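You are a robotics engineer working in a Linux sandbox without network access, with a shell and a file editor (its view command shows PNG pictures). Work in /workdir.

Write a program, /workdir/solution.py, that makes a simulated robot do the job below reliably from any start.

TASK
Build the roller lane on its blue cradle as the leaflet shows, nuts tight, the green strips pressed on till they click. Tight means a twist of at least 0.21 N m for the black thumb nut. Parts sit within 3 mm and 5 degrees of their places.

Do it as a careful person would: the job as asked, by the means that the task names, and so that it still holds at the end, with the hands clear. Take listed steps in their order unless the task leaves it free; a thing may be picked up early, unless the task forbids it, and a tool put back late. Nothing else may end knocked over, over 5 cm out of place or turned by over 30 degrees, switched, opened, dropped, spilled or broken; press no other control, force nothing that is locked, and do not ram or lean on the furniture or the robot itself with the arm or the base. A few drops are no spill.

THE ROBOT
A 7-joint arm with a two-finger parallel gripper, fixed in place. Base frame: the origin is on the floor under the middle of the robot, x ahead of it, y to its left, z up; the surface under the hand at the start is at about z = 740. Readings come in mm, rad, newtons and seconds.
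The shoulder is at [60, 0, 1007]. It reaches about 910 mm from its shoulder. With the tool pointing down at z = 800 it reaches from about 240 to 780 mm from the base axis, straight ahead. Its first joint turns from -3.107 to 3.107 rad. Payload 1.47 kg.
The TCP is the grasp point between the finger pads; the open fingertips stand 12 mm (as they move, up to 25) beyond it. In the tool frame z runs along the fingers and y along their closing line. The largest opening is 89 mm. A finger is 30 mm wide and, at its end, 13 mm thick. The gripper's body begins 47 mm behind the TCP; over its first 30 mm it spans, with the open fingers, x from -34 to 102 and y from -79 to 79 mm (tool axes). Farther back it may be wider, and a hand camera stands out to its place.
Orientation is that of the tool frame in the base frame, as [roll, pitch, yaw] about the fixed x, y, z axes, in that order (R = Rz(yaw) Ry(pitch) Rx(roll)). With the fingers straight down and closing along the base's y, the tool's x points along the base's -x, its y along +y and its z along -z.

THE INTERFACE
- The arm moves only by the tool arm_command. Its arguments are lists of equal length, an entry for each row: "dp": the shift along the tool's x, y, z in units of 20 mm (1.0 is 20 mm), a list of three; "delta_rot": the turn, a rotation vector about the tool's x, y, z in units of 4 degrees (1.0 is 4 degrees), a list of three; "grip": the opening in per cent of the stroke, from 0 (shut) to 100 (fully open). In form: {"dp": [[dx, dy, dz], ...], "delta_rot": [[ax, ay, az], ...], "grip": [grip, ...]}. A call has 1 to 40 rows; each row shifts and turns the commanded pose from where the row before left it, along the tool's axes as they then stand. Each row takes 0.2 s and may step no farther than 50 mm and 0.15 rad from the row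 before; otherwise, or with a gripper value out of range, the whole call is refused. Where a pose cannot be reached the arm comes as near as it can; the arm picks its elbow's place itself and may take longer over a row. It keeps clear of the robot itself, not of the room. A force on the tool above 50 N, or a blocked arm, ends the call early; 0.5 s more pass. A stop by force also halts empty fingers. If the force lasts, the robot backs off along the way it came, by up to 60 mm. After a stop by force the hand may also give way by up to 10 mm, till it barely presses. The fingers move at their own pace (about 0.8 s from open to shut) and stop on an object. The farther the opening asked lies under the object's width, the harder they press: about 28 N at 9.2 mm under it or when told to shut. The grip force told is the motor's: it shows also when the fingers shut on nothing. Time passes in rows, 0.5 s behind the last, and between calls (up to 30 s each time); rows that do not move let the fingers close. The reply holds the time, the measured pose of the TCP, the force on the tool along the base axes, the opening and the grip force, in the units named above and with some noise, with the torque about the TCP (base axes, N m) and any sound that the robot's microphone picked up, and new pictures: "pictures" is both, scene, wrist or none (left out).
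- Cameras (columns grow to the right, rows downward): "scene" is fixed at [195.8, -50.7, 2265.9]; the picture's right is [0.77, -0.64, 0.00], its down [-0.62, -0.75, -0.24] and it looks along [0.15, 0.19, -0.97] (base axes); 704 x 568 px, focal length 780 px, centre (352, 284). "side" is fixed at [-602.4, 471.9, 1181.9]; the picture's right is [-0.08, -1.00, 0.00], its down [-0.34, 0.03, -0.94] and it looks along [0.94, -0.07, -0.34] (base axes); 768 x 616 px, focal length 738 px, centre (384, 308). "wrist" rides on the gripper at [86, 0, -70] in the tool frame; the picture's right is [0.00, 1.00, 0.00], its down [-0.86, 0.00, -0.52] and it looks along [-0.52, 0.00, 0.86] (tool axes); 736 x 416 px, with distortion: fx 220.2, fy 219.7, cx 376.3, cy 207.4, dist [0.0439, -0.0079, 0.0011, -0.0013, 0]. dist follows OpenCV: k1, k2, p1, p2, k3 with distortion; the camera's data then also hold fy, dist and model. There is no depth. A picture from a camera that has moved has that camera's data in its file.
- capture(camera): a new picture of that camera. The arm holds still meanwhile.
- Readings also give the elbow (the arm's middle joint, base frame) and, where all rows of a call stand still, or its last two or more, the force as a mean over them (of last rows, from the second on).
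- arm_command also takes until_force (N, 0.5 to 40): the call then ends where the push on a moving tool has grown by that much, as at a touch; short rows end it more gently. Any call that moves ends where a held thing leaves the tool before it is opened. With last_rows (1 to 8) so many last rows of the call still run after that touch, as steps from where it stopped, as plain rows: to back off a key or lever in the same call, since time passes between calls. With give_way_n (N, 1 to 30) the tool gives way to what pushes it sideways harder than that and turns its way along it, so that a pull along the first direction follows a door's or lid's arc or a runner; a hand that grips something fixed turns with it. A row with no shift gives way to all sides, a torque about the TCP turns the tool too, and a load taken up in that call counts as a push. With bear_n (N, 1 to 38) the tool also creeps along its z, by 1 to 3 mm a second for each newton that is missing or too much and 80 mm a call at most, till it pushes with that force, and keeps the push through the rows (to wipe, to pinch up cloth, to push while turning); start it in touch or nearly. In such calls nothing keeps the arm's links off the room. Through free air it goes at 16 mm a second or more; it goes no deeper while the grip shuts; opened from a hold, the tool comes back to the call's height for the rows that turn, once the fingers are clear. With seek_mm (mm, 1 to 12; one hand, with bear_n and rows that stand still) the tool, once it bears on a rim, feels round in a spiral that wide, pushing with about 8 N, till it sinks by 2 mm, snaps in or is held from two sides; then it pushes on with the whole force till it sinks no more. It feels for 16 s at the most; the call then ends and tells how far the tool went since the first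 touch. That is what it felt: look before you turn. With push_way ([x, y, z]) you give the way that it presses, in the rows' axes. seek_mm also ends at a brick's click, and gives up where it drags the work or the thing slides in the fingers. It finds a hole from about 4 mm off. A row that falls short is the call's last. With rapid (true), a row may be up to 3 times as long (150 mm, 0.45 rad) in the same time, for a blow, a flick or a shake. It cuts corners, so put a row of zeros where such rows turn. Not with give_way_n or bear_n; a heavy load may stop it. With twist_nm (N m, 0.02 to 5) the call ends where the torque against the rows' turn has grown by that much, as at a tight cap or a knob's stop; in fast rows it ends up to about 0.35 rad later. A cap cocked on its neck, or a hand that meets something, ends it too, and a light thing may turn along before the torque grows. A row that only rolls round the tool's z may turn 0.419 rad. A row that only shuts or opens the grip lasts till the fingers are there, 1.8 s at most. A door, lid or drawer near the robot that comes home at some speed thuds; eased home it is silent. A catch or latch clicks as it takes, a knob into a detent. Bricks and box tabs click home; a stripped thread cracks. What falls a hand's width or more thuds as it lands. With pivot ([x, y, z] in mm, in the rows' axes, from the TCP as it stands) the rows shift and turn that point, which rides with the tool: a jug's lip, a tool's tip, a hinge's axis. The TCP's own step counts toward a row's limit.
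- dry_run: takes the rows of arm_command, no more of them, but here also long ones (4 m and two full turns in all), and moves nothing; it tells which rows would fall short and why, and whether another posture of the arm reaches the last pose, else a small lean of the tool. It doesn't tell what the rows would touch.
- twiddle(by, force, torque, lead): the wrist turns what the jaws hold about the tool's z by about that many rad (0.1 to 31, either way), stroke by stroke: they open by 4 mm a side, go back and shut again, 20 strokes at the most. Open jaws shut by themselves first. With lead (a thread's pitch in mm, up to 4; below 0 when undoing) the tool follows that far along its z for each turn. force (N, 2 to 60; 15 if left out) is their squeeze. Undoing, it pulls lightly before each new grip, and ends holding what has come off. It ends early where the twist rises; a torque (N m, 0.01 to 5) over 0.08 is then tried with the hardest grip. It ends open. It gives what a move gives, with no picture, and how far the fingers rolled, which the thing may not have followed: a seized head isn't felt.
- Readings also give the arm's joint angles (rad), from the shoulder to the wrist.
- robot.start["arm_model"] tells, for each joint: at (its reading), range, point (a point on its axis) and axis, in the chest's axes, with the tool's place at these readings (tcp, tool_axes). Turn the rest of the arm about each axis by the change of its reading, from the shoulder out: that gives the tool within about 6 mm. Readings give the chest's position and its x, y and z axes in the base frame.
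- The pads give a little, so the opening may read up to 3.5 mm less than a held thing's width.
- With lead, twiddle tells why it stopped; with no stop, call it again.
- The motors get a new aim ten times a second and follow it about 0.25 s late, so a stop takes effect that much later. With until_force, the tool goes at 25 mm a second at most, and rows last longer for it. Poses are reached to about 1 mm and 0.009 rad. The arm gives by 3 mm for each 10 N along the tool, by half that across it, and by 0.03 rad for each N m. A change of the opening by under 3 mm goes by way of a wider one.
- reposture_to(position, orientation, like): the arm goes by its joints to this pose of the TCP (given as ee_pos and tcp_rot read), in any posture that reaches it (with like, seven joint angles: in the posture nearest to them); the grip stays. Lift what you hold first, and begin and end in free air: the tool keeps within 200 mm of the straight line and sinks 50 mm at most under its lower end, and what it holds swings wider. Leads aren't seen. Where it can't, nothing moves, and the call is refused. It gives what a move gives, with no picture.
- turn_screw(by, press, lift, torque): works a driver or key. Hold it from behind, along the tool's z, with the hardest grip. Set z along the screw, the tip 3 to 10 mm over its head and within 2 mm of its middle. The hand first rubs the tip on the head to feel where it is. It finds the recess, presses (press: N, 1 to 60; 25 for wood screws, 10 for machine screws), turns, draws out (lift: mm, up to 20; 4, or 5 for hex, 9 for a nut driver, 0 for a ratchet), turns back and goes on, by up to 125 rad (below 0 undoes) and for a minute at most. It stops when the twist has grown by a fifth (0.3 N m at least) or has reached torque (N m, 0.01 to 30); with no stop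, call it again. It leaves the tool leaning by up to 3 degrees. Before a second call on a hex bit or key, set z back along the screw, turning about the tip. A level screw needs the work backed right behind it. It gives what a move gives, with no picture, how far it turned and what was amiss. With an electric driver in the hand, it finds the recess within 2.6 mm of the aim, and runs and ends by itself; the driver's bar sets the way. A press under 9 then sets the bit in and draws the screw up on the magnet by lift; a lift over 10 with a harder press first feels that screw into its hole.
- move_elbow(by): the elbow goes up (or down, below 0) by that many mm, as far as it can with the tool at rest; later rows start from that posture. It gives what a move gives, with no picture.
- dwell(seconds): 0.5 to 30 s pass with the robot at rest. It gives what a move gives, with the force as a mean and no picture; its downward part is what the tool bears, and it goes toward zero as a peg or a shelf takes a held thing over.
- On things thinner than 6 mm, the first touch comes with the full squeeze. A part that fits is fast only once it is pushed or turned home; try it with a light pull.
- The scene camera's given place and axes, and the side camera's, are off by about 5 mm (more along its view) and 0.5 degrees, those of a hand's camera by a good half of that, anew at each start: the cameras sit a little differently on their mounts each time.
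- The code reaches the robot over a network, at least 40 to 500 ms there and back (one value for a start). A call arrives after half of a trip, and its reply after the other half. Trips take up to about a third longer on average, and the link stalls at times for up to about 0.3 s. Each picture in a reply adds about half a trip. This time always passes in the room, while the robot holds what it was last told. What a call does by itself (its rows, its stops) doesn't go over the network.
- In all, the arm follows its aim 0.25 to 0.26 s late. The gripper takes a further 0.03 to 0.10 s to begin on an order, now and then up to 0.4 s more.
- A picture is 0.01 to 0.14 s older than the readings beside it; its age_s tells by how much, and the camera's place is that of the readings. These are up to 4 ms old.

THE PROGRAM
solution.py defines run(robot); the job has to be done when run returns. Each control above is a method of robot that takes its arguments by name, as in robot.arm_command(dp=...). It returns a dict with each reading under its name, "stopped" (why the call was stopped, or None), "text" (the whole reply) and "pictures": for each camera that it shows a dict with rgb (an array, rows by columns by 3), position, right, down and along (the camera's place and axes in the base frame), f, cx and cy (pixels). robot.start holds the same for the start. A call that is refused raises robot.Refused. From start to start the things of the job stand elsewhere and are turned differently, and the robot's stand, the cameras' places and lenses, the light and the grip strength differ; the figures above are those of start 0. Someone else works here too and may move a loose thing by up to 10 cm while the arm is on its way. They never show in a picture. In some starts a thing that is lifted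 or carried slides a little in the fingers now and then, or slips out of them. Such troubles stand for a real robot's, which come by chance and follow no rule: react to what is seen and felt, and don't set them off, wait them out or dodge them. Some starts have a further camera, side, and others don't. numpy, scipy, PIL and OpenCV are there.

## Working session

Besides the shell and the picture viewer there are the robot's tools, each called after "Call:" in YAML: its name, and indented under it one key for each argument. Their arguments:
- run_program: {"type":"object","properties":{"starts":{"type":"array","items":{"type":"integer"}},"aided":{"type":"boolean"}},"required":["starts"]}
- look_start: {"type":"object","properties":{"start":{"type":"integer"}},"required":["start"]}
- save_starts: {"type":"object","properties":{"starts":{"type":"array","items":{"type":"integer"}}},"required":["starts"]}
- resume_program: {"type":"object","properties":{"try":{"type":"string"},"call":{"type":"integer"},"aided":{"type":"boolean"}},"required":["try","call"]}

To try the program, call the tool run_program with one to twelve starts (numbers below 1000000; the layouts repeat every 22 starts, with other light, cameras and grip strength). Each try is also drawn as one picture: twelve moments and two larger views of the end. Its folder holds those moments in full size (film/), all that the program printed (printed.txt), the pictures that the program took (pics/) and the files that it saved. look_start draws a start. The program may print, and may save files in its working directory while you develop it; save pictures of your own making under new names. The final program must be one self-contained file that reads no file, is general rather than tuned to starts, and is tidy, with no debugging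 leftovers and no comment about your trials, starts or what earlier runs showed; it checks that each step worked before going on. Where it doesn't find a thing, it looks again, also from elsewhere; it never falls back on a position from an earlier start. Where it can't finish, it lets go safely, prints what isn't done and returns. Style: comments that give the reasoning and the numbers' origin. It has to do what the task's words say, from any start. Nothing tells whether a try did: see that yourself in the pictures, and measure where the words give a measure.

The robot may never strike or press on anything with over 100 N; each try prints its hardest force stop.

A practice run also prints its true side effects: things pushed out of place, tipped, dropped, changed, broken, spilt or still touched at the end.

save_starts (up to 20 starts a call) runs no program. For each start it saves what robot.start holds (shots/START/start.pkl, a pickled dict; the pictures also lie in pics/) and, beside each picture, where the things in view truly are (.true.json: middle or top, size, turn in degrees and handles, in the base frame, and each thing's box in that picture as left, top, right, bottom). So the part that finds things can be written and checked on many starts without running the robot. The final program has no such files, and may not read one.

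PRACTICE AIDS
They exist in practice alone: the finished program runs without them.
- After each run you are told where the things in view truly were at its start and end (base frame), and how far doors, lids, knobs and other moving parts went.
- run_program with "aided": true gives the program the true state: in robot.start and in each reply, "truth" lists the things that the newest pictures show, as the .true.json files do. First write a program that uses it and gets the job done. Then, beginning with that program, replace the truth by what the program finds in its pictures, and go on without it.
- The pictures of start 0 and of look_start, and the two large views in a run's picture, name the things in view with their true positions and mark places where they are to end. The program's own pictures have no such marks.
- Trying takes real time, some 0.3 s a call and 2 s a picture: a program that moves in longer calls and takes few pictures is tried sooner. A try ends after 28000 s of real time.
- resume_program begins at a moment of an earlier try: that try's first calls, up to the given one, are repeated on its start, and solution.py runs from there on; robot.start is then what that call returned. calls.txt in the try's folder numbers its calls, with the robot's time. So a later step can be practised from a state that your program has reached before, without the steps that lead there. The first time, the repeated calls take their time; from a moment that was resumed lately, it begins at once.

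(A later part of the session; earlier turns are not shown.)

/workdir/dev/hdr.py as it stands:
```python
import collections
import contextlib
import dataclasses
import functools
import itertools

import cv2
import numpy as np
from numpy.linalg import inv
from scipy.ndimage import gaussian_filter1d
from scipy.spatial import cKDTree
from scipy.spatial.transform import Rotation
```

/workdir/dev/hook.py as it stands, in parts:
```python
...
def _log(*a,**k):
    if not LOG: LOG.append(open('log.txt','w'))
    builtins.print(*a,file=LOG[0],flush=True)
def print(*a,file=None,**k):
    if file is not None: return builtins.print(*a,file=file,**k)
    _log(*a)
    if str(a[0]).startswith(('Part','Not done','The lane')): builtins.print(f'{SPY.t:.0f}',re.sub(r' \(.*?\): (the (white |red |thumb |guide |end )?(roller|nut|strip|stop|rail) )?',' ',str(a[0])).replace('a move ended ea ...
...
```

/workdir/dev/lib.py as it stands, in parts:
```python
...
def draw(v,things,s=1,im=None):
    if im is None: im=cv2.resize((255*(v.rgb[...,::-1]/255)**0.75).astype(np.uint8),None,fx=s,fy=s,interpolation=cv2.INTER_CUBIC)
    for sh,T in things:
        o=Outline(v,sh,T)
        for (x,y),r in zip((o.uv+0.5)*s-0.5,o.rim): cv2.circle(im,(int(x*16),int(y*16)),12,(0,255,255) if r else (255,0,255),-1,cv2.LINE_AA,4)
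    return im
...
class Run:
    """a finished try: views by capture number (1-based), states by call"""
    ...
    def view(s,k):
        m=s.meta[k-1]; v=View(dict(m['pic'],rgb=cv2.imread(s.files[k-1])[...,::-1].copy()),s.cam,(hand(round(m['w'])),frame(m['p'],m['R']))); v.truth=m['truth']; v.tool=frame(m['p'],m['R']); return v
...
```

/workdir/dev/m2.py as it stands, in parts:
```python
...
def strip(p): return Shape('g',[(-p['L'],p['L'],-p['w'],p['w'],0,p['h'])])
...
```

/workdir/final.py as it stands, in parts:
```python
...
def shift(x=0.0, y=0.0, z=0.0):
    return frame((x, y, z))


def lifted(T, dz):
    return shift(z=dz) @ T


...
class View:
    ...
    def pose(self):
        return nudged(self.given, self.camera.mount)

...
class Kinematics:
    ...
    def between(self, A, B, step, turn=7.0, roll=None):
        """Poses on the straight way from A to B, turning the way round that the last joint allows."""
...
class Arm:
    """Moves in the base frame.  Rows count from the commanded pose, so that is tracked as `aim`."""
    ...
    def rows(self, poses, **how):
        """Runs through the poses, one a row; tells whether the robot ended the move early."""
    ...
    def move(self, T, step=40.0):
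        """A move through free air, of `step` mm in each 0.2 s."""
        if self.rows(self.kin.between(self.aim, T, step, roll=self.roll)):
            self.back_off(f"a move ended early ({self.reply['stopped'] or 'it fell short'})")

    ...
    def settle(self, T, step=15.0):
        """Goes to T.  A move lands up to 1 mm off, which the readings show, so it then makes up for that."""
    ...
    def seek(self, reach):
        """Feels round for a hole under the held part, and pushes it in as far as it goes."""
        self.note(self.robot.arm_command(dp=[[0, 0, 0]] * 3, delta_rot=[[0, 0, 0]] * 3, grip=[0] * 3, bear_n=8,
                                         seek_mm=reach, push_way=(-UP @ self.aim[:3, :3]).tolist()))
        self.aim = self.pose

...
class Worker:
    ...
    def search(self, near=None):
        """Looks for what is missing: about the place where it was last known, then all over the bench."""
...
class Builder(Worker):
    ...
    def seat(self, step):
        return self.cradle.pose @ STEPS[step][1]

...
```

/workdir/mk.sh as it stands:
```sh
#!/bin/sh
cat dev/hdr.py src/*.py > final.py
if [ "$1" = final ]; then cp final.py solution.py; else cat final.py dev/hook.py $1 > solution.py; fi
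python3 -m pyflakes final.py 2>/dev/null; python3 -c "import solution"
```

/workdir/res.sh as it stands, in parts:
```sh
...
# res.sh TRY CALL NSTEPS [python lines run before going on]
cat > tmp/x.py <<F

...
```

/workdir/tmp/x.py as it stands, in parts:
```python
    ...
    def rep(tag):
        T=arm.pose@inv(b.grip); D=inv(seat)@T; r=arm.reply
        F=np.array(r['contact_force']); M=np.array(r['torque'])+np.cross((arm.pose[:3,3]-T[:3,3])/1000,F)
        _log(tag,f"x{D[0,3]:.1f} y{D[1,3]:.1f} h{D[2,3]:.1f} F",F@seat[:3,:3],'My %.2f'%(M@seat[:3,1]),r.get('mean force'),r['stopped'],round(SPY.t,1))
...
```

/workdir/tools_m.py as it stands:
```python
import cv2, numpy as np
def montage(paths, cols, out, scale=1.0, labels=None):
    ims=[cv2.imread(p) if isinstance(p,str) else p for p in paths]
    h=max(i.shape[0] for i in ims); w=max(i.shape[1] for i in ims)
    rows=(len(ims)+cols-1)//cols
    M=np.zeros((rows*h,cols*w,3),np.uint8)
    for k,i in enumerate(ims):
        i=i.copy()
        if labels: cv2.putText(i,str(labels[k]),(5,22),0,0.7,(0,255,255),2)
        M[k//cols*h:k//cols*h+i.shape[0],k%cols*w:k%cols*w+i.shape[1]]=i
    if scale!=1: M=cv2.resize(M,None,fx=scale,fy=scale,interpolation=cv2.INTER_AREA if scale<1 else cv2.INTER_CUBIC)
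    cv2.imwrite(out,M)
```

```bash
cd /workdir; cut -c1-130 runs/028_start241/log.txt
```

```text
--- off 0
1020 #5 p0   feel True [-59.6  -4.1  47.3] y-90.1 p0.3 r-0.1 F [0.9, 0.9, 0.0] M [0.02, 0.05, -0.03]
touch x0.3 y-1.0 h10.5 F [-0.9 -0.9  0. ] My -0.07 None stopped in row 23: the force on the tool changed by as much as was asked; 
bear x0.0 y-1.1 h10.3 F [ 1.7 -3.7  3.3] My -0.05 [-1.29, 3.09, 3.29] None 1020.9
 slide x-0.1 y-1.1 h10.2 F [ 2.5 -2.3  3.3] My 0.06 [-2.21, 2.32, 3.33] None 1022.1
 slide x0.0 y-1.3 h10.0 F [ 1.8 -3.7  2.2] My -0.02 [-1.33, 3.49, 2.53] None 1023.3
 slide x0.0 y-1.4 h9.9 F [ 1.1 -3.6  2.2] My -0.02 [-1.45, 3.49, 2.84] None 1024.5
 slide x0.1 y-1.5 h9.3 F [ 3.1 -3.3  3.1] My -0.05 [-4.04, 3.3, 3.67] None 1025.7
 slide x0.0 y-1.6 h9.3 F [ 5.6 -3.9  4.5] My 0.05 [-5.13, 4.48, 4.47] None 1026.9
 slide x0.0 y-1.5 h9.1 F [ 3.6 -3.6  4.3] My -0.01 [-4.24, 3.69, 3.62] None 1028.1
 slide x0.0 y-1.6 h9.1 F [ 5.9 -4.1  4.8] My 0.01 [-5.38, 4.56, 4.44] None 1029.3
 slide x0.0 y-1.6 h8.9 F [ 4.  -3.2  4. ] My -0.04 [-4.32, 4.43, 2.92] None 1030.6
 slide x0.1 y-1.7 h8.9 F [ 4.8 -5.4  2.3] My -0.03 [-5.1, 4.63, 2.71] None 1031.8
 slide x-0.1 y-1.7 h8.6 F [ 8.  -5.4  3.4] My 0.02 [-8.06, 4.67, 4.61] None 1033.0
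 slide x-0.0 y-1.7 h8.5 F [ 4.9 -4.5  1.8] My -0.12 [-4.83, 5.05, 2.25] None 1034.2
 slide x-0.1 y-1.9 h8.2 F [ 8.2 -5.4  3.8] My 0.01 [-7.66, 4.67, 4.15] None 1035.4
--- off -2
1045 #24 p0   feel True [-59.9  -1.4  49.1] y-89.3 p-0.7 r-0.1 F [-1.0, 2.0, 1.6] M [0.03, -0.01, -0.01]
touch x-2.4 y-1.3 h12.3 F [ 1.  -2.   1.6] My 0.05 None stopped in row 22: the force on the tool changed by as much as was asked; 
bear x-3.3 y-1.4 h11.9 F [-0.3 -3.5  2.8] My 0.07 [-0.9, 3.34, 2.51] None 1046.3
 slide x-3.3 y-1.5 h11.9 F [ 0.4 -3.7  2.5] My 0.02 [-0.01, 3.76, 3.38] None 1047.5
 slide x-2.5 y-1.4 h11.6 F [-1.2 -5.   2.7] My 0.07 [1.28, 4.18, 2.78] None 1048.7
 slide x-1.5 y-1.4 h11.5 F [-1.3 -3.3  3.9] My 0.03 [1.96, 4.02, 3.65] None 1049.9
 slide x0.4 y-1.1 h10.9 F [-0.7 -4.4  2.6] My -0.16 [0.73, 4.34, 2.82] None 1051.1
 slide x0.2 y-1.2 h10.1 F [ 0.7 -4.4  3.8] My -0.20 [-0.86, 3.97, 3.76] None 1052.3
 slide x0.2 y-1.3 h9.9 F [ 1.5 -4.4  4.6] My -0.20 [-1.62, 4.41, 3.47] None 1053.5
 slide x0.1 y-1.4 h9.6 F [ 3.5 -4.5  3.4] My -0.12 [-3.72, 4.57, 3.72] None 1054.7
 slide x0.2 y-1.3 h9.6 F [ 4.8 -4.5  2.8] My -0.08 [-5.43, 5.17, 3.91] None 1055.9
 slide x0.1 y-1.3 h9.6 F [ 5.2 -3.9  4. ] My -0.11 [-5.68, 4.45, 3.16] None 1057.1
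 slide x0.1 y-1.3 h9.5 F [ 8.7 -3.5  3.8] My -0.02 [-8.71, 4.21, 4.36] None 1058.3
 slide x0.0 y-1.2 h9.4 F [ 8.3 -5.6  3.4] My -0.11 [-8.8, 6.11, 3.39] None 1059.5
 slide x0.0 y-1.2 h9.5 F [11.5 -6.3  2.5] My -0.04 [-11.34, 5.46, 3.78] None 1060.8
--- off 4
1070 #43 p0   feel True [-58.8  -7.4  52.2] y-89.6 p-0.6 r-0.1 F [-0.1, -0.5, 0.7] M [-0.04, -0.01, -0.01]
touch x3.7 y-0.1 h15.4 F [0.1 0.5 0.7] My 0.02 None stopped in row 19: the force on the tool changed by as much as was asked; the 
bear x2.7 y-0.2 h14.3 F [-2.8 -1.3  2. ] My -0.20 [1.08, 0.4, 2.18] None 1071.1
 slide x2.1 y-0.5 h12.4 F [-2.2 -1.5  2.2] My -0.14 [1.9, 1.94, 2.05] None 1072.3
 slide x2.1 y-0.7 h11.6 F [-2.1 -2.5  1.3] My -0.07 [0.74, 3.11, 2.53] None 1073.5
 slide x2.0 y-1.0 h11.0 F [ 0.1 -2.8  2.9] My -0.13 [-0.28, 2.79, 2.65] None 1074.7
 slide x1.1 y-1.3 h10.2 F [ 0.9 -4.   3.1] My -0.14 [-1.48, 4.32, 3.19] None 1075.9
 slide x0.4 y-1.3 h10.1 F [ 1.2 -3.9  2.9] My -0.20 [-1.45, 4.18, 3.54] None 1077.2
 slide x0.0 y-1.4 h9.7 F [ 1.8 -4.6  3.6] My -0.17 [-2.25, 5.69, 4.1] None 1078.4
 slide x-0.1 y-1.5 h9.4 F [ 5.2 -4.4  4.2] My -0.12 [-4.01, 5.05, 4.18] None 1079.6
 slide x-0.1 y-1.3 h9.3 F [ 5.8 -4.9  5.3] My -0.08 [-5.36, 5.65, 3.16] None 1080.8
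 slide x-0.1 y-1.3 h9.3 F [ 7.9 -6.1  2.7] My -0.09 [-7.92, 5.5, 3.89] None 1082.0
 slide x-0.1 y-1.3 h9.3 F [ 8.4 -5.8  3.7] My -0.11 [-8.01, 5.57, 3.28] None 1083.3
 slide x-0.1 y-1.3 h9.4 F [ 9.2 -5.9  3.6] My -0.05 [-10.23, 5.53, 3.67] None 1084.5
 slide x-0.2 y-1.2 h9.4 F [12.2 -5.6  4.3] My -0.03 [-12.65, 5.49, 4.55] None 1085.7
--- off 6
1095 #62 p0   feel True [-58.5  -8.7  51.8] y-89.6 p-1.0 r0.2 F [-0.1, 0.8, 1.3] M [-0.02, 0.02, -0.03]
touch x4.9 y0.2 h15.0 F [ 0.1 -0.8  1.3] My 0.00 None stopped in row 20: the force on the tool changed by as much as was asked; th
bear x4.8 y-0.0 h14.6 F [ 0.3 -0.2  4.4] My -0.22 [-0.56, 0.02, 3.54] None 1096.4
 slide x4.4 y-0.1 h14.8 F [ 1.2 -0.6  3.2] My -0.15 [-1.0, 1.56, 3.46] None 1097.7
 slide x3.7 y-0.1 h14.7 F [ 1.1 -1.9  3.2] My -0.13 [-1.52, 1.14, 3.33] None 1098.8
 slide x1.9 y-0.2 h12.6 F [-0.5  0.2  0.5] My -0.04 [1.17, 0.64, 0.13] None 1100.1
 slide x1.6 y-0.9 h11.2 F [ 0.3 -3.1  1.6] My -0.13 [-0.71, 2.75, 2.27] None 1101.3
 slide x0.8 y-1.5 h10.4 F [-0.2 -4.1  3. ] My -0.12 [-0.78, 3.18, 2.51] None 1102.5
 slide x-0.3 y-1.4 h9.9 F [ 1.2 -4.3  2.9] My -0.17 [-1.41, 4.95, 2.83] None 1103.8
 slide x-0.3 y-1.6 h9.4 F [ 1.5 -3.9  3. ] My -0.19 [-2.44, 4.17, 3.68] None 1105.0
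 slide x-0.3 y-1.7 h9.2 F [ 4.  -5.1  2.2] My -0.16 [-3.71, 5.4, 3.2] None 1106.2
 slide x-0.4 y-1.7 h9.1 F [ 6.5 -4.8  4.2] My -0.09 [-6.24, 5.01, 3.75] None 1107.4
 slide x-0.4 y-1.6 h9.0 F [ 5.4 -4.9  4.7] My -0.09 [-6.3, 5.16, 3.57] None 1108.6
 slide x-0.4 y-1.6 h8.9 F [ 8.1 -4.7  3.4] My -0.03 [-8.65, 4.9, 3.19] None 1109.8
 slide x-0.5 y-1.6 h8.9 F [10.9 -4.5  4.4] My 0.03 [-11.28, 5.03, 4.83] None 1111.0
--- off -6
1118 #80 p0   feel True [-58.3   3.3  57.8] y-89.7 p-1.2 r-0.0 F [0.2, 0.3, -0.5] M [-0.02, -0.04, 0.01]
touch x-7.0 y0.4 h21.0 F [-0.2 -0.3 -0.5] My 0.03 None stopped in row 14: the force on the tool changed by as much as was asked; t
bear x-8.0 y-0.2 h20.8 F [ 0.7 -0.9  3.7] My 0.19 [-0.54, 0.27, 2.77] None 1119.5
 slide x-7.4 y-0.4 h20.9 F [-1.9 -1.1  2.6] My 0.07 [1.39, 1.43, 3.22] None 1120.7
 slide x-5.9 y-0.5 h20.9 F [ 0.3 -1.4  2.6] My 0.20 [0.88, 1.02, 2.86] None 1122.0
 slide x-3.6 y0.5 h18.6 F [-1.1 -0.6  1.1] My -0.03 [0.42, 0.15, 0.71] None 1123.2
 slide x-4.6 y-0.0 h14.1 F [ 0.5 -0.2 -0.4] My -0.02 [-0.16, 0.12, -0.54] None 1124.4
 slide x-4.7 y-0.1 h13.7 F [ 3.9 -1.3  4.5] My 0.21 [-4.06, 1.11, 4.85] None 1125.6
 slide x-4.6 y-0.2 h13.7 F [ 4.1 -1.5  3.8] My 0.19 [-3.09, 0.93, 2.91] None 1126.8
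 slide x-4.5 y-0.2 h13.4 F [ 0.7 -1.5  3.2] My 0.20 [-0.87, 2.05, 3.6] None 1128.0
 slide x-3.4 y-0.7 h12.7 F [-0.8 -2.9  2.1] My 0.12 [1.2, 3.5, 2.03] None 1129.2
 slide x-3.1 y-0.8 h12.3 F [-1.4 -3.7  3.1] My 0.13 [0.69, 3.6, 2.91] None 1130.4
 slide x-0.6 y-1.0 h10.7 F [ 0.8 -4.5  3.2] My -0.00 [0.6, 3.51, 2.52] None 1131.7
 slide x-0.5 y-1.1 h10.4 F [ 3.  -4.6  2.7] My -0.02 [-2.93, 3.9, 3.7] None 1132.9
 slide x-0.6 y-1.2 h10.3 F [ 3.8 -4.4  3.4] My 0.04 [-3.18, 4.49, 3.45] None 1134.1
--- off 10
1141 #98 p0   feel True [-57.9 -13.8  57.5] y-89.6 p0.1 r0.6 F [0.0, 0.1, 0.2] M [0.0, 0.03, -0.02]
touch x10.1 y0.7 h20.7 F [ 0.  -0.1  0.2] My -0.03 None stopped in row 12: the force on the tool changed by as much as was asked; 
bear x9.7 y0.4 h20.6 F [0.6 0.2 4.2] My -0.20 [-0.69, -0.25, 3.77] None 1142.3
 slide x9.5 y0.2 h20.3 F [1.  0.  3.9] My -0.19 [-0.87, -0.03, 3.39] None 1143.5
 slide x7.7 y-0.1 h20.4 F [1.  0.3 4.6] My -0.18 [-1.03, 0.16, 3.92] None 1144.7
 slide x7.2 y0.4 h20.2 F [ 1.  -0.6  2.4] My -0.14 [-0.43, 0.21, 2.83] None 1146.0
 slide x6.0 y-0.3 h18.7 F [-0.4 -0.2  0.9] My 0.01 [0.56, -0.11, 0.28] None 1147.2
 slide x6.0 y0.1 h14.4 F [-2.5 -0.2  0.9] My -0.03 [2.83, 0.0, 0.56] None 1148.4
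 slide x5.9 y0.1 h14.0 F [ 0.  -0.9  4.3] My -0.18 [-0.24, 0.4, 3.99] None 1149.6
 slide x5.7 y0.2 h13.9 F [ 0.9 -1.6  4.2] My -0.14 [-0.73, 1.67, 3.77] None 1150.8
 slide x5.0 y-0.1 h13.9 F [ 1.3 -0.6  4.5] My -0.14 [-1.04, 0.55, 3.53] None 1152.0
 slide x3.9 y-0.6 h13.7 F [ 0.8 -3.   1.5] My -0.08 [-0.67, 1.88, 1.94] None 1153.2
 slide x1.9 y0.0 h11.5 F [-0.8 -1.1  1.6] My -0.08 [0.62, 0.74, 1.02] None 1154.5
 slide x0.9 y-0.8 h10.8 F [-0.7 -2.   1.4] My -0.12 [-0.27, 2.55, 2.42] None 1155.8
 slide x0.1 y-1.1 h9.5 F [ 0.4 -4.   1.9] My -0.11 [-0.16, 3.97, 2.13] None 1157.1
--- off 2
1167 #117 p0   feel True [-58.5  -5.6  48.5] y-89.6 p-0.2 r0.6 F [2.2, 0.9, 0.4] M [0.01, -0.02, -0.03]
touch x1.9 y0.1 h11.6 F [-2.2 -0.9  0.4] My -0.02 None stopped in row 22: the force on the tool changed by as much as was asked; t
bear x1.9 y-0.0 h11.3 F [-1.4 -2.6  3.6] My -0.15 [1.64, 1.87, 3.27] None 1168.0
 slide x1.3 y-0.6 h10.7 F [-0.4 -4.1  2.7] My -0.09 [-0.26, 3.29, 3.3] None 1169.2
 slide x1.0 y-0.9 h10.2 F [-0.6 -4.2  2.4] My -0.11 [-0.44, 2.78, 2.28] None 1170.5
 slide x-0.4 y-1.2 h9.3 F [ 0.7 -5.   2. ] My -0.17 [-1.25, 5.14, 3.25] None 1171.7
 slide x-0.6 y-1.4 h9.2 F [ 2.6 -3.   3.4] My -0.11 [-2.54, 4.15, 3.57] None 1172.9
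 slide x-0.7 y-1.3 h8.9 F [ 4.6 -5.8  1.3] My -0.15 [-4.0, 5.6, 3.0] None 1174.1
 slide x-0.5 y-1.3 h8.7 F [ 5.4 -3.8  3.2] My -0.10 [-5.04, 4.13, 4.47] None 1175.3
 slide x-0.6 y-1.4 h8.6 F [ 6.7 -5.   3.6] My -0.07 [-6.06, 5.25, 3.63] None 1176.5
 slide x-0.6 y-1.3 h8.6 F [ 8.7 -5.1  3. ] My -0.02 [-8.42, 5.25, 4.21] None 1177.7
 slide x-0.6 y-1.2 h8.6 F [11.  -5.5  4.8] My 0.01 [-10.78, 5.06, 4.74] None 1178.9
 slide x-0.6 y-1.2 h8.6 F [ 8.  -5.2  2.4] My -0.15 [-7.58, 5.43, 2.66] None 1180.2
 slide x-0.6 y-1.3 h8.5 F [10.2 -5.6  5. ] My -0.02 [-11.04, 5.53, 4.38] None 1181.5
 slide x-0.7 y-1.2 h8.5 F [10.5 -6.4  2.6] My -0.07 [-10.13, 5.38, 2.62] None 1182.7
```

```bash
cd /workdir; python3 - <<'E'
s=open('tmp/x.py').read()
i=s.index('    try:\n        for off')
s=s[:i]+'''    def h(): return (inv(seat)@arm.pose@inv(b.grip))[2,3]
    try:
        for mode in ('give','seek'):
          for ox,oy in ((0,0),(0,-4.5),(2.5,-2),(-2.5,0),(0,1)):
            _log('---',mode,ox,oy)
            arm.settle(lifted(seat@shift(ox,oy),24)@b.grip,6)
            if mode=='give':
                arm.rows(arm.kin.between(arm.aim,lifted(arm.aim,-30),1.0),until_force=6,give_way_n=1.5); rep('give'); arm.aim=arm.pose
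            else:
                arm.rows(arm.kin.between(arm.aim,lifted(arm.aim,-30),1.0),until_force=5); rep('touch')
                if h()>5: Arm.seek(arm,3.5); rep('seek')
            arm.move(lifted(arm.aim,24-h()),6)
    except Exception: traceback.print_exc(file=sys.stdout)
'''
open('tmp/x.py','w').write(s)
E
./mk.sh tmp/x.py
```

```text
(no output)
```

Call:
resume_program:
  try: "027_start241"
  call: 586
  aided: true

```text
start 241: the program ran to its end; ended at 1115 s after 49 calls; force stops 0; side effects: lane roller is still touched; picture: runs/029_start241/film.png
truly, at the start (base frame, mm): blue lane cradle middle [390.0, -7.0, 757.0], turned -90.0 degrees; slotted rail middle [541.0, 30.0, 757.0], turned -90.0 degrees; slotted rail middle [619.0, 30.0, 757.0], turned -90.0 degrees; white roller middle [530.0, 478.0, 751.0], turned -120.0 degrees; white roller middle [354.0, 434.0, 758.0], turned -79.0 degrees; white roller middle [527.0, 256.0, 762.0], turned 0.0 degrees; white roller middle [620.0, 262.0, 751.0], turned -82.0 degrees; red brake roller middle [304.0, 445.0, 751.0], turned 88.0 degrees; white roller middle [306.0, 225.0, 751.0], turned 125.0 degrees; white roller middle [527.0, 394.0, 762.0], turned 0.0 degrees; red brake roller middle [442.0, 202.0, 751.0], turned -9.0 degrees; yellow end stop middle [581.0, -203.0, 782.0], turned -73.0 degrees; green guide strip middle [465.0, -347.0, 751.0], turned 1.0 degrees; green guide strip middle [420.0, -483.0, 751.0], turned 20.0 degrees; black thumb nut middle [341.0, -205.0, 762.0], turned 90.0 degrees; black thumb nut middle [463.0, -255.0, 762.0], turned 176.0 degrees
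truly, at the end (base frame, mm): blue lane cradle middle [389.0, -7.0, 757.0], turned -90.0 degrees; slotted rail middle [460.0, 29.0, 773.0], turned -90.0 degrees; slotted rail middle [318.0, 30.0, 773.0], turned 90.0 degrees; white roller middle [530.0, 478.0, 751.0], turned -120.0 degrees; white roller middle [389.0, 89.0, 803.0], turned 180.0 degrees; white roller middle [387.0, 169.0, 777.0], turned -1.0 degrees; white roller middle [620.0, 262.0, 751.0], turned -82.0 degrees; red brake roller middle [304.0, 445.0, 751.0], turned 88.0 degrees; white roller middle [444.0, -306.0, 751.0], turned 0.0 degrees; white roller middle [387.0, 129.0, 777.0], turned -1.0 degrees; red brake roller middle [587.0, -300.0, 751.0], turned 1.0 degrees; yellow end stop middle [581.0, -203.0, 782.0], turned -73.0 degrees; green guide strip middle [465.0, -347.0, 751.0], turned 1.0 degrees; green guide strip middle [420.0, -483.0, 751.0], turned 20.0 degrees; black thumb nut middle [309.0, 129.0, 781.0], turned 103.0 degrees; black thumb nut middle [467.0, 130.0, 782.0], turned -75.0 degrees
```

```bash
cd /workdir; grep -v "  seek \[" runs/029_start241/log.txt | cut -c1-230
```

```text
--- give 0 0
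give x0.3 y-0.7 h11.1 F [-0.7 -1.8  0.1] My -0.04 None stopped in row 17: the force on the tool changed by as much as was asked; the commanded pose now lies on the row's line, as far along as the tool got 1018.3
--- give 0 -4.5
give x0.3 y-3.8 h11.6 F [-0.7  1.1  0.5] My 0.00 None stopped in row 14: the force on the tool changed by as much as was asked; the commanded pose now lies on the row's line, as far along as the tool got 1026.2
--- give 2.5 -2
give x2.0 y-2.6 h-1.4 F [ 0.6  0.1 -0.1] My 0.04 None stopped in row 29: the force on the tool changed by as much as was asked; the commanded pose now lies on the row's line, as far along as the tool got 1035.3
--- give -2.5 0
give x-2.5 y-1.2 h12.6 F [ 0.  -1.2  1.9] My 0.08 None stopped in row 15: the force on the tool changed by as much as was asked; the commanded pose now lies on the row's line, as far along as the tool got 1042.0
--- give 0 1
give x0.1 y0.2 h12.5 F [ 0.4 -0.7  1.1] My -0.00 None stopped in row 15: the force on the tool changed by as much as was asked; the commanded pose now lies on the row's line, as far along as the tool got 1047.3
--- seek 0 0
touch x0.2 y-1.1 h10.9 F [ 0.2 -0.6  1. ] My -0.01 None stopped in row 17: the force on the tool changed by as much as was asked; the commanded pose now lies on the row's line, as far along as the tool got 1053.1
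seek x0.6 y-2.6 h-2.0 F [ 0.4 -0.8 -0.1] My -0.00 [-0.93, 1.72, 3.94] stopped in row 3: it sank and bears again, or is held from two sides; the commanded pose is now the measured one 1056.2
--- seek 0 -4.5
touch x0.2 y-3.7 h10.9 F [1.2 2.7 1.8] My 0.10 None stopped in row 15: the force on the tool changed by as much as was asked; the commanded pose now lies on the row's line, as far along as the tool got 1062.2
seek x0.6 y-2.7 h-1.8 F [ 0.4 -0.6  0.5] My 0.08 [-1.64, -1.81, 4.17] stopped in row 3: it sank and bears again, or is held from two sides; the commanded pose is now the measured one 1065.2
--- seek 2.5 -2
touch x2.3 y-2.1 h8.9 F [-1.1 -2.1 -0.6] My -0.01 None stopped in row 19: the force on the tool changed by as much as was asked; the commanded pose now lies on the row's line, as far along as the tool got 1074.4
seek x2.7 y-2.3 h-2.1 F [-0.2 -0.4  0.5] My 0.01 [0.29, 1.11, 6.28] stopped in row 3: it sank and bears again, or is held from two sides; the commanded pose is now the measured one 1082.6
--- seek -2.5 0
touch x-2.7 y-0.8 h12.4 F [ 0.3 -2.6  0.2] My -0.03 None stopped in row 16: the force on the tool changed by as much as was asked; the commanded pose now lies on the row's line, as far along as the tool got 1088.8
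seek x-3.3 y-2.6 h5.7 F [ 1.9 -0.7  2.6] My 0.15 [-1.54, 1.5, 7.25] stopped in row 3: it sank and bears again, or is held from two sides; the commanded pose is now the measured one 1101.4
--- seek 0 1
touch x-0.1 y-0.1 h17.8 F [-0.4 -0.6 -0.3] My -0.01 None stopped in row 9: the force on the tool changed by as much as was asked; the commanded pose now lies on the row's line, as far along as the tool got 1108.6
seek x1.5 y-2.7 h-2.7 F [1.1 0.2 1.7] My 0.08 [-0.6, 1.51, 4.0] stopped in row 3: it sank and bears again, or is held from two sides; the commanded pose is now the measured one 1113.2
```

```bash
cd /workdir; grep -n "follow . cradle\|mount" runs/027_start241/log.txt | cut -c1-150; grep "feel True" runs/027_start241/log.txt | awk '$9<40' | cut -c1-80 | head -20
```

```text
23:67 #28 p12 mount [ 0.2  0.5 -0.2] [-0.03, -0.05, -0.2] [0.32, -0.48]
43:156 #68 p24   follow 3 cradle [-0.2 -0.7 -0.2] y0.2 p0.1 r-0.1 m0.70 moved 0.2  err[ 1.3 -0.4  0.3] yaw -0.0 tilt 0 
64:245 #127 p37   follow 3 cradle [-0.3 -0.8 -0.3] y0.3 p0.2 r-0.1 m0.75 moved 0.2  err[ 1.1 -0.5  0.2] yaw 0.1 tilt 0 
81:329 #168 p45   follow 3 cradle [-0.4 -1.8 -0.2] y0.2 p0.2 r-0.1 m0.78 moved 1.1  err[ 1.1 -0.6  0.4] yaw -0.0 tilt 0 
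98:493 #245 p53   follow 3 cradle [ 0.4 -2.3 -0.1] y0.5 p0.2 r-0.2 m0.82 moved 1.0  err[0.9 0.2 0.4] yaw 0.3 tilt 0 
113:628 #319 p61   follow 3 cradle [ 1.  -2.5 -0.1] y0.1 p0.0 r-0.2 m0.69 moved 0.6  err[ 1.6 -0.3  0.4] yaw -0.1 tilt 0 
127:754 #388 p69   follow 3 cradle [ 1.4 -3.6 -0.6] y0.1 p0.1 r-0.2 m0.74 moved 1.3  err[ 0.9 -0.4 -0.1] yaw -0.1 tilt 0 
141:882 #458 p77   follow 3 cradle [ 1.7 -3.8 -0.5] y0.3 p0.3 r-0.1 m0.70 moved 0.4  err[ 1.2 -0.4  0.1] yaw 0.1 tilt 0 
159:940 #499 p90   follow 3 cradle [ 1.5 -3.6 -0. ] y0.2 p0.2 r-0.2 m0.63 moved 0.5  err[ 1.  -0.4  0.5] yaw 0.0 tilt 0 
209:1159 #651 p115   follow 3 cradle [ 1.7 -3.8 -0.2] y0.2 p0.0 r-0.2 m0.60 moved 0.3  err[ 1.3 -0.5  0.2] yaw -0.0 tilt 0 
225:1223 #694 p128   follow 3 cradle [ 1.3 -3.8 -0.1] y0.3 p0.2 r-0.2 m0.61 moved 0.5  err[ 0.8 -0.4  0.5] yaw 0.1 tilt 0 
269:1412 #820 p155   follow 3 cradle [ 1.3 -3.7 -0.1] y0.3 p0.2 r-0.2 m0.64 moved 0.1  err[ 0.8 -0.4  0.5] yaw 0.1 tilt 0 
306:1584 #926 p171   follow 3 cradle [ 1.7 -3.8 -0.1] y0.2 p0.1 r-0.2 m0.67 moved 0.4  err[ 1.2 -0.5  0.3] yaw -0.0 tilt 0 
324:1645 #969 p184   follow 3 cradle [ 1.4 -3.5 -0. ] y0.2 p0.1 r-0.2 m0.63 moved 0.4  err[ 0.9 -0.2  0.5] yaw -0.0 tilt 0 
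285 #152 p42   feel True [  0.1 -79.1  35. ] y-179.7 p0.1 r0.2 F [0.1, 0.7, -0.5
291 #154 p42   feel True [ -2.3 -82.1  26.8] y178.7 p-3.4 r1.2 F [0.5, -0.1, -2.
297 #157 p42   feel True [ -1.1 -80.1  34.4] y-179.9 p0.3 r-0.1 F [0.4, 0.3, -0.
318 #159 p42   feel True [ -2.8 -80.1  13.8] y-179.1 p0.2 r-0.2 F [2.2, -1.8, 0.
```

```bash
cd /workdir; cat > tmp/st.py <<'E'
import re,glob,collections
C=collections.defaultdict(list)
for d in sorted(glob.glob('runs/02[3-7]*')):
    kind=None;n=0;on=False
    for l in open(d+'/log.txt'):
        m=re.search(r'==== STEP \d+ (.*)',l)
        if 'cradle match' in l: on=True;n=0;hs=[]
        elif on and '  feel True' in l: n+=1
        elif on and not ('  feel' in l or 'seek' in l or 'heard' in l or 'slide' in l):
            C[kind].append(n if 'does not go' not in l else 99); on=False
        if m: kind=m[1]
for k,v in C.items(): print(k,sorted(collections.Counter(v).items()))
E
python3 tmp/st.py
```

```text
rail [(1, 35), (2, 14), (4, 1)]
thumb nut [(1, 65), (2, 26)]
white roller [(1, 96), (2, 7), (3, 9), (4, 1), (6, 1), (7, 1), (8, 1), (99, 5)]
red roller [(1, 32), (2, 3), (3, 1), (6, 1)]
guide strip [(1, 28), (2, 5), (9, 2), (99, 1)]
end stop [(1, 13), (2, 2)]
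```

```bash
cd /workdir; cat > tmp/st.py <<'E'
import re,glob,collections
for d in sorted(glob.glob('runs/02[3-7]*')):
    kind=None;on=False
    for l in open(d+'/log.txt'):
        m=re.search(r'==== STEP \d+ (.*)',l)
        if 'follow 3 cradle' in l: cr=l.split('cradle')[1][:34]
        if 'cradle match' in l: on=True;hs=[]
        elif on and '  feel' in l: hs.append(l.split('feel')[1].split(' y')[0].strip())
        elif on and not ('seek' in l or 'heard' in l or 'slide' in l):
            if kind=='guide strip' and len(hs)>1: print(d[5:],cr,' | '.join(hs[:18]).replace('True ','').replace('  ',' '))
            on=False
        if m: kind=m[1]
E
python3 tmp/st.py
```

```text
023_start224  [ 1.  -4.8 -0.4] y0.4 p0.2 r-0.1  [ 0.3 45.9 50.1] | False [ 0.4 45.4 56.1] | [-0.3 44.4 44.2]
023_start224  [ 1.  -4.8 -0.4] y0.4 p0.2 r-0.1  [ 1.3 -55.1 49.7] | False [ 1.7 -54.1 55.3] | [ -0.2 -55.9 43.8]
023_start226  [1.7 0.6 0. ] y0.0 p0.0 r-0.1 m0. [ 1.2 -48.7 43.9] | False [ 1.4 -48.7 50.2] | [ 4.4 -48.7 44.3]
023_start229  [ 1.2 -3.4 -0.4] y0.5 p0.1 r-0.1  [ 2.4 -52.5 50. ] | False [ 2.4 -52.9 56.9] | [ 1.7 -52.4 50. ] | False [ 1.7 -53.  55.8] | [ -0.6 -51.8 50.1] | False [ -0.6 -52.7 56.4] | [ 4.5 -53.4 43.9] | False [ 4.5 -53.7 49.6] | [ -4.2 -53.2 48.7] | False [ -3.8 -52.7 55.6] | [ 7.6 -52.3 49.7] | False [ 7.5 -51.9 55.3] | [ -7. -53.6 43.9] | False [ -6.4 -52.1 50.5] | [ 10.8 -52.4 49.4] | False [ 10.8 -52.9 55.4]
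026_start230  [ 0.7 -0.8  0.3] y0.1 p0.2 r-0.2  [ 0.7 -49.4 51.2] | False [ -0.6 -50.3 58.5] | [ -0.5 -50.7 45.8]
026_start237  [ 2.5 -0.2  0.1] y-0.1 p0.1 r-0.0 [ 1.2 -49.3 43.7] | False [ 1.5 -48.3 50.8] | [ 1.7 -49.9 44. ] | False [ 2.2 -50.6 50.2] | [ 1.8 -49.3 44.1] | False [ 2. -48.8 50.5] | [ -0.8 -49.8 44. ] | False [ -0.6 -49.6 49.3] | [ 5.6 -49.7 44.1] | False [ 5. -50.9 49.8] | [ 2.5 -51.7 50.3] | False [ 1.8 -52.  56.8] | [ 2. -47.1 49.9] | False [ 1.9 -47.6 56.9] | [ -1.2 -49.7 43.9] | [ -0.5 -49.5 47.1]
026_start237  [ 2.9 -0.   0.1] y-0.2 p0.1 r-0.0 [ 1.1 -49.7 43.9] | [ 2.8 -50.  46.5]
026_start237  [ 2.4 -0.2  0.1] y-0.1 p0.2 r0.0  [ 2.4 -49.2 44.2] | False [ 2.3 -48.8 49.7] | [ 1.7 -49.9 43.9] | False [ 1.8 -49.7 50.7] | [ 1.7 -49.  44.1] | False [ 2.8 -47.6 50.6] | [ -1.7 -49.8 44.1] | False [ -0.6 -50.  50.8] | [ 4.8 -49.7 44. ] | False [ 6.2 -50.2 50.5] | [ 2.3 -51.6 49.9] | False [ 2.3 -52.9 55.6] | [ 2.3 -47.1 49.9] | False [ 2.6 -46.6 55.6] | [ -0.5 -49.7 43.6] | [ -1. -49.8 46.3]
```

```bash
cd /workdir; export OMP_NUM_THREADS=1 OPENBLAS_NUM_THREADS=1; sed -n 282,304p runs/027_start243/log.txt | cut -c1-260; cat > tmp/v1.py <<'E'
exec(open('dev/lib.py').read())
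r=Run('027_start243')
ims=[draw(r.view(k),[],1) for k in (179,180,181,182,183,184)]
print([ (t['name'],t['centre'],t['yaw']) for t in r.view(180).truth if 'roller' in t['name']])
cv2.imwrite('t.png',np.vstack([np.hstack(ims[i:i+2]) for i in (0,2,4)]))
E
python3 tmp/v1.py
```

```text
1470 #835 p178 ######## CHAOS white roller [-55.2  -6.4  94.1] y100.2 p-3.3 r-0.1
Part 12 (white roller): a move ended early (chaos white roller).
1474 #838 p178 SEARCH [431.4  84.6 873.2]
1482 #845 p181   follow 3 tray [-293.6   68.1   -0.2] y-0.3 p0.1 r-0.0 m0.53 moved 0.3 
1482 #845 p181 discover 3 False 0s missing {'white roller': 1}
1482 #845 p181   guesses white roller [(np.float64(0.11), '[141.6  49.1  11.4] y1.6 p0.1 r-0.0'), (np.float64(0.06), '[130.8 -42.3  47.1] y13.1 p-3.6 r0.2'), (np.float64(0.05), '[-93.9 103.4  71.9] y1.8 p3.5 r0.0')]
1494 #851 p184   guesses white roller [(np.float64(0.09), '[114.1 -40.7  48.2] y11.9 p1.8 r-0.0'), (np.float64(0.08), '[116.1  47.   11. ] y3.5 p0.0 r0.0'), (np.float64(0.05), '[121.3 101.1  52.5] y176.8 p5.9 r-0.1')]
1494 #851 p184 discover 3 True 2s missing {'white roller': 1}
1503 #857 p187   guesses white roller []
1503 #857 p187 discover 3 True 1s missing {'white roller': 1}
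1523 #869 p193   follow 6 tray [-293.7   68.    -0.4] y-0.2 p0.0 r-0.1 m0.39 moved 0.3 
1523 #869 p193 discover 6 False 0s missing {'white roller': 1}
1523 #869 p193   guesses white roller [(np.float64(0.19), '[160.4 451.8  26.8] y174.9 p3.8 r-0.1'), (np.float64(0.16), '[207.  391.9  53. ] y84.9 p2.4 r0.1')]
1536 #873 p195   guesses white roller [(np.float64(0.23), '[153.8 468.    6.3] y175.3 p9.5 r-0.3'), (np.float64(0.11), '[175.5 445.1  75. ] y172.9 p0.8 r0.0'), (np.float64(0.05), '[197.1 414.3  51.8] y83.1 p-1.3 r-0.4')]
1536 #873 p195 discover 2 True 2s missing {'white roller': 1}
1545 #879 p198   follow 3 cradle [1.3 0.  0.3] y0.5 p0.1 r-0.1 m0.61 moved 0.1  err[0.8 1.  0.5] yaw -0.3 tilt 0 
1545 #879 p198 ==== STEP 12 white roller
1545 #879 p198 SEARCH None
1566 #892 p204   follow 6 tray [-293.6   67.9   -0.3] y-0.2 p-0.0 r-0.1 m0.39 moved 0.2 
1566 #892 p204 discover 6 False 0s missing {'white roller': 1}
1566 #892 p204   guesses white roller [(np.float64(0.19), '[161.  451.4  27.8] y175.6 p4.8 r-0.1'), (np.float64(0.19), '[204.4 397.3  47.9] y84.9 p1.7 r0.0')]
1579 #896 p206   guesses white roller [(np.float64(0.21), '[153.9 468.9   2.9] y174.0 p5.3 r-0.1'), (np.float64(0.12), '[169.8 450.5  62.4] y173.4 p2.9 r-0.0'), (np.float64(0.05), '[202.  409.7  69.1] y81.7 p2.5 r-0.1')]
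1579 #896 p206 discover 2 True 2s missing {'white roller': 1}
[('white roller', [438.0, 129.0, 777.0], -179.0), ('white roller', [430.0, 146.0, 792.0], -174.0), ('white roller', [438.0, 170.0, 777.0], 1.0), ('white roller', [595.0, 348.0, 760.0], -100.0), ('red brake roller', [434.0, 348.0, 762.0], 0.0), ('white roller', [437.0, 90.0, 777.0], -179.0), ('white roller', [437.0, 50.0, 777.0], -179.0), ('red brake roller', [439.0, 10.0, 777.0], -179.0)]
```

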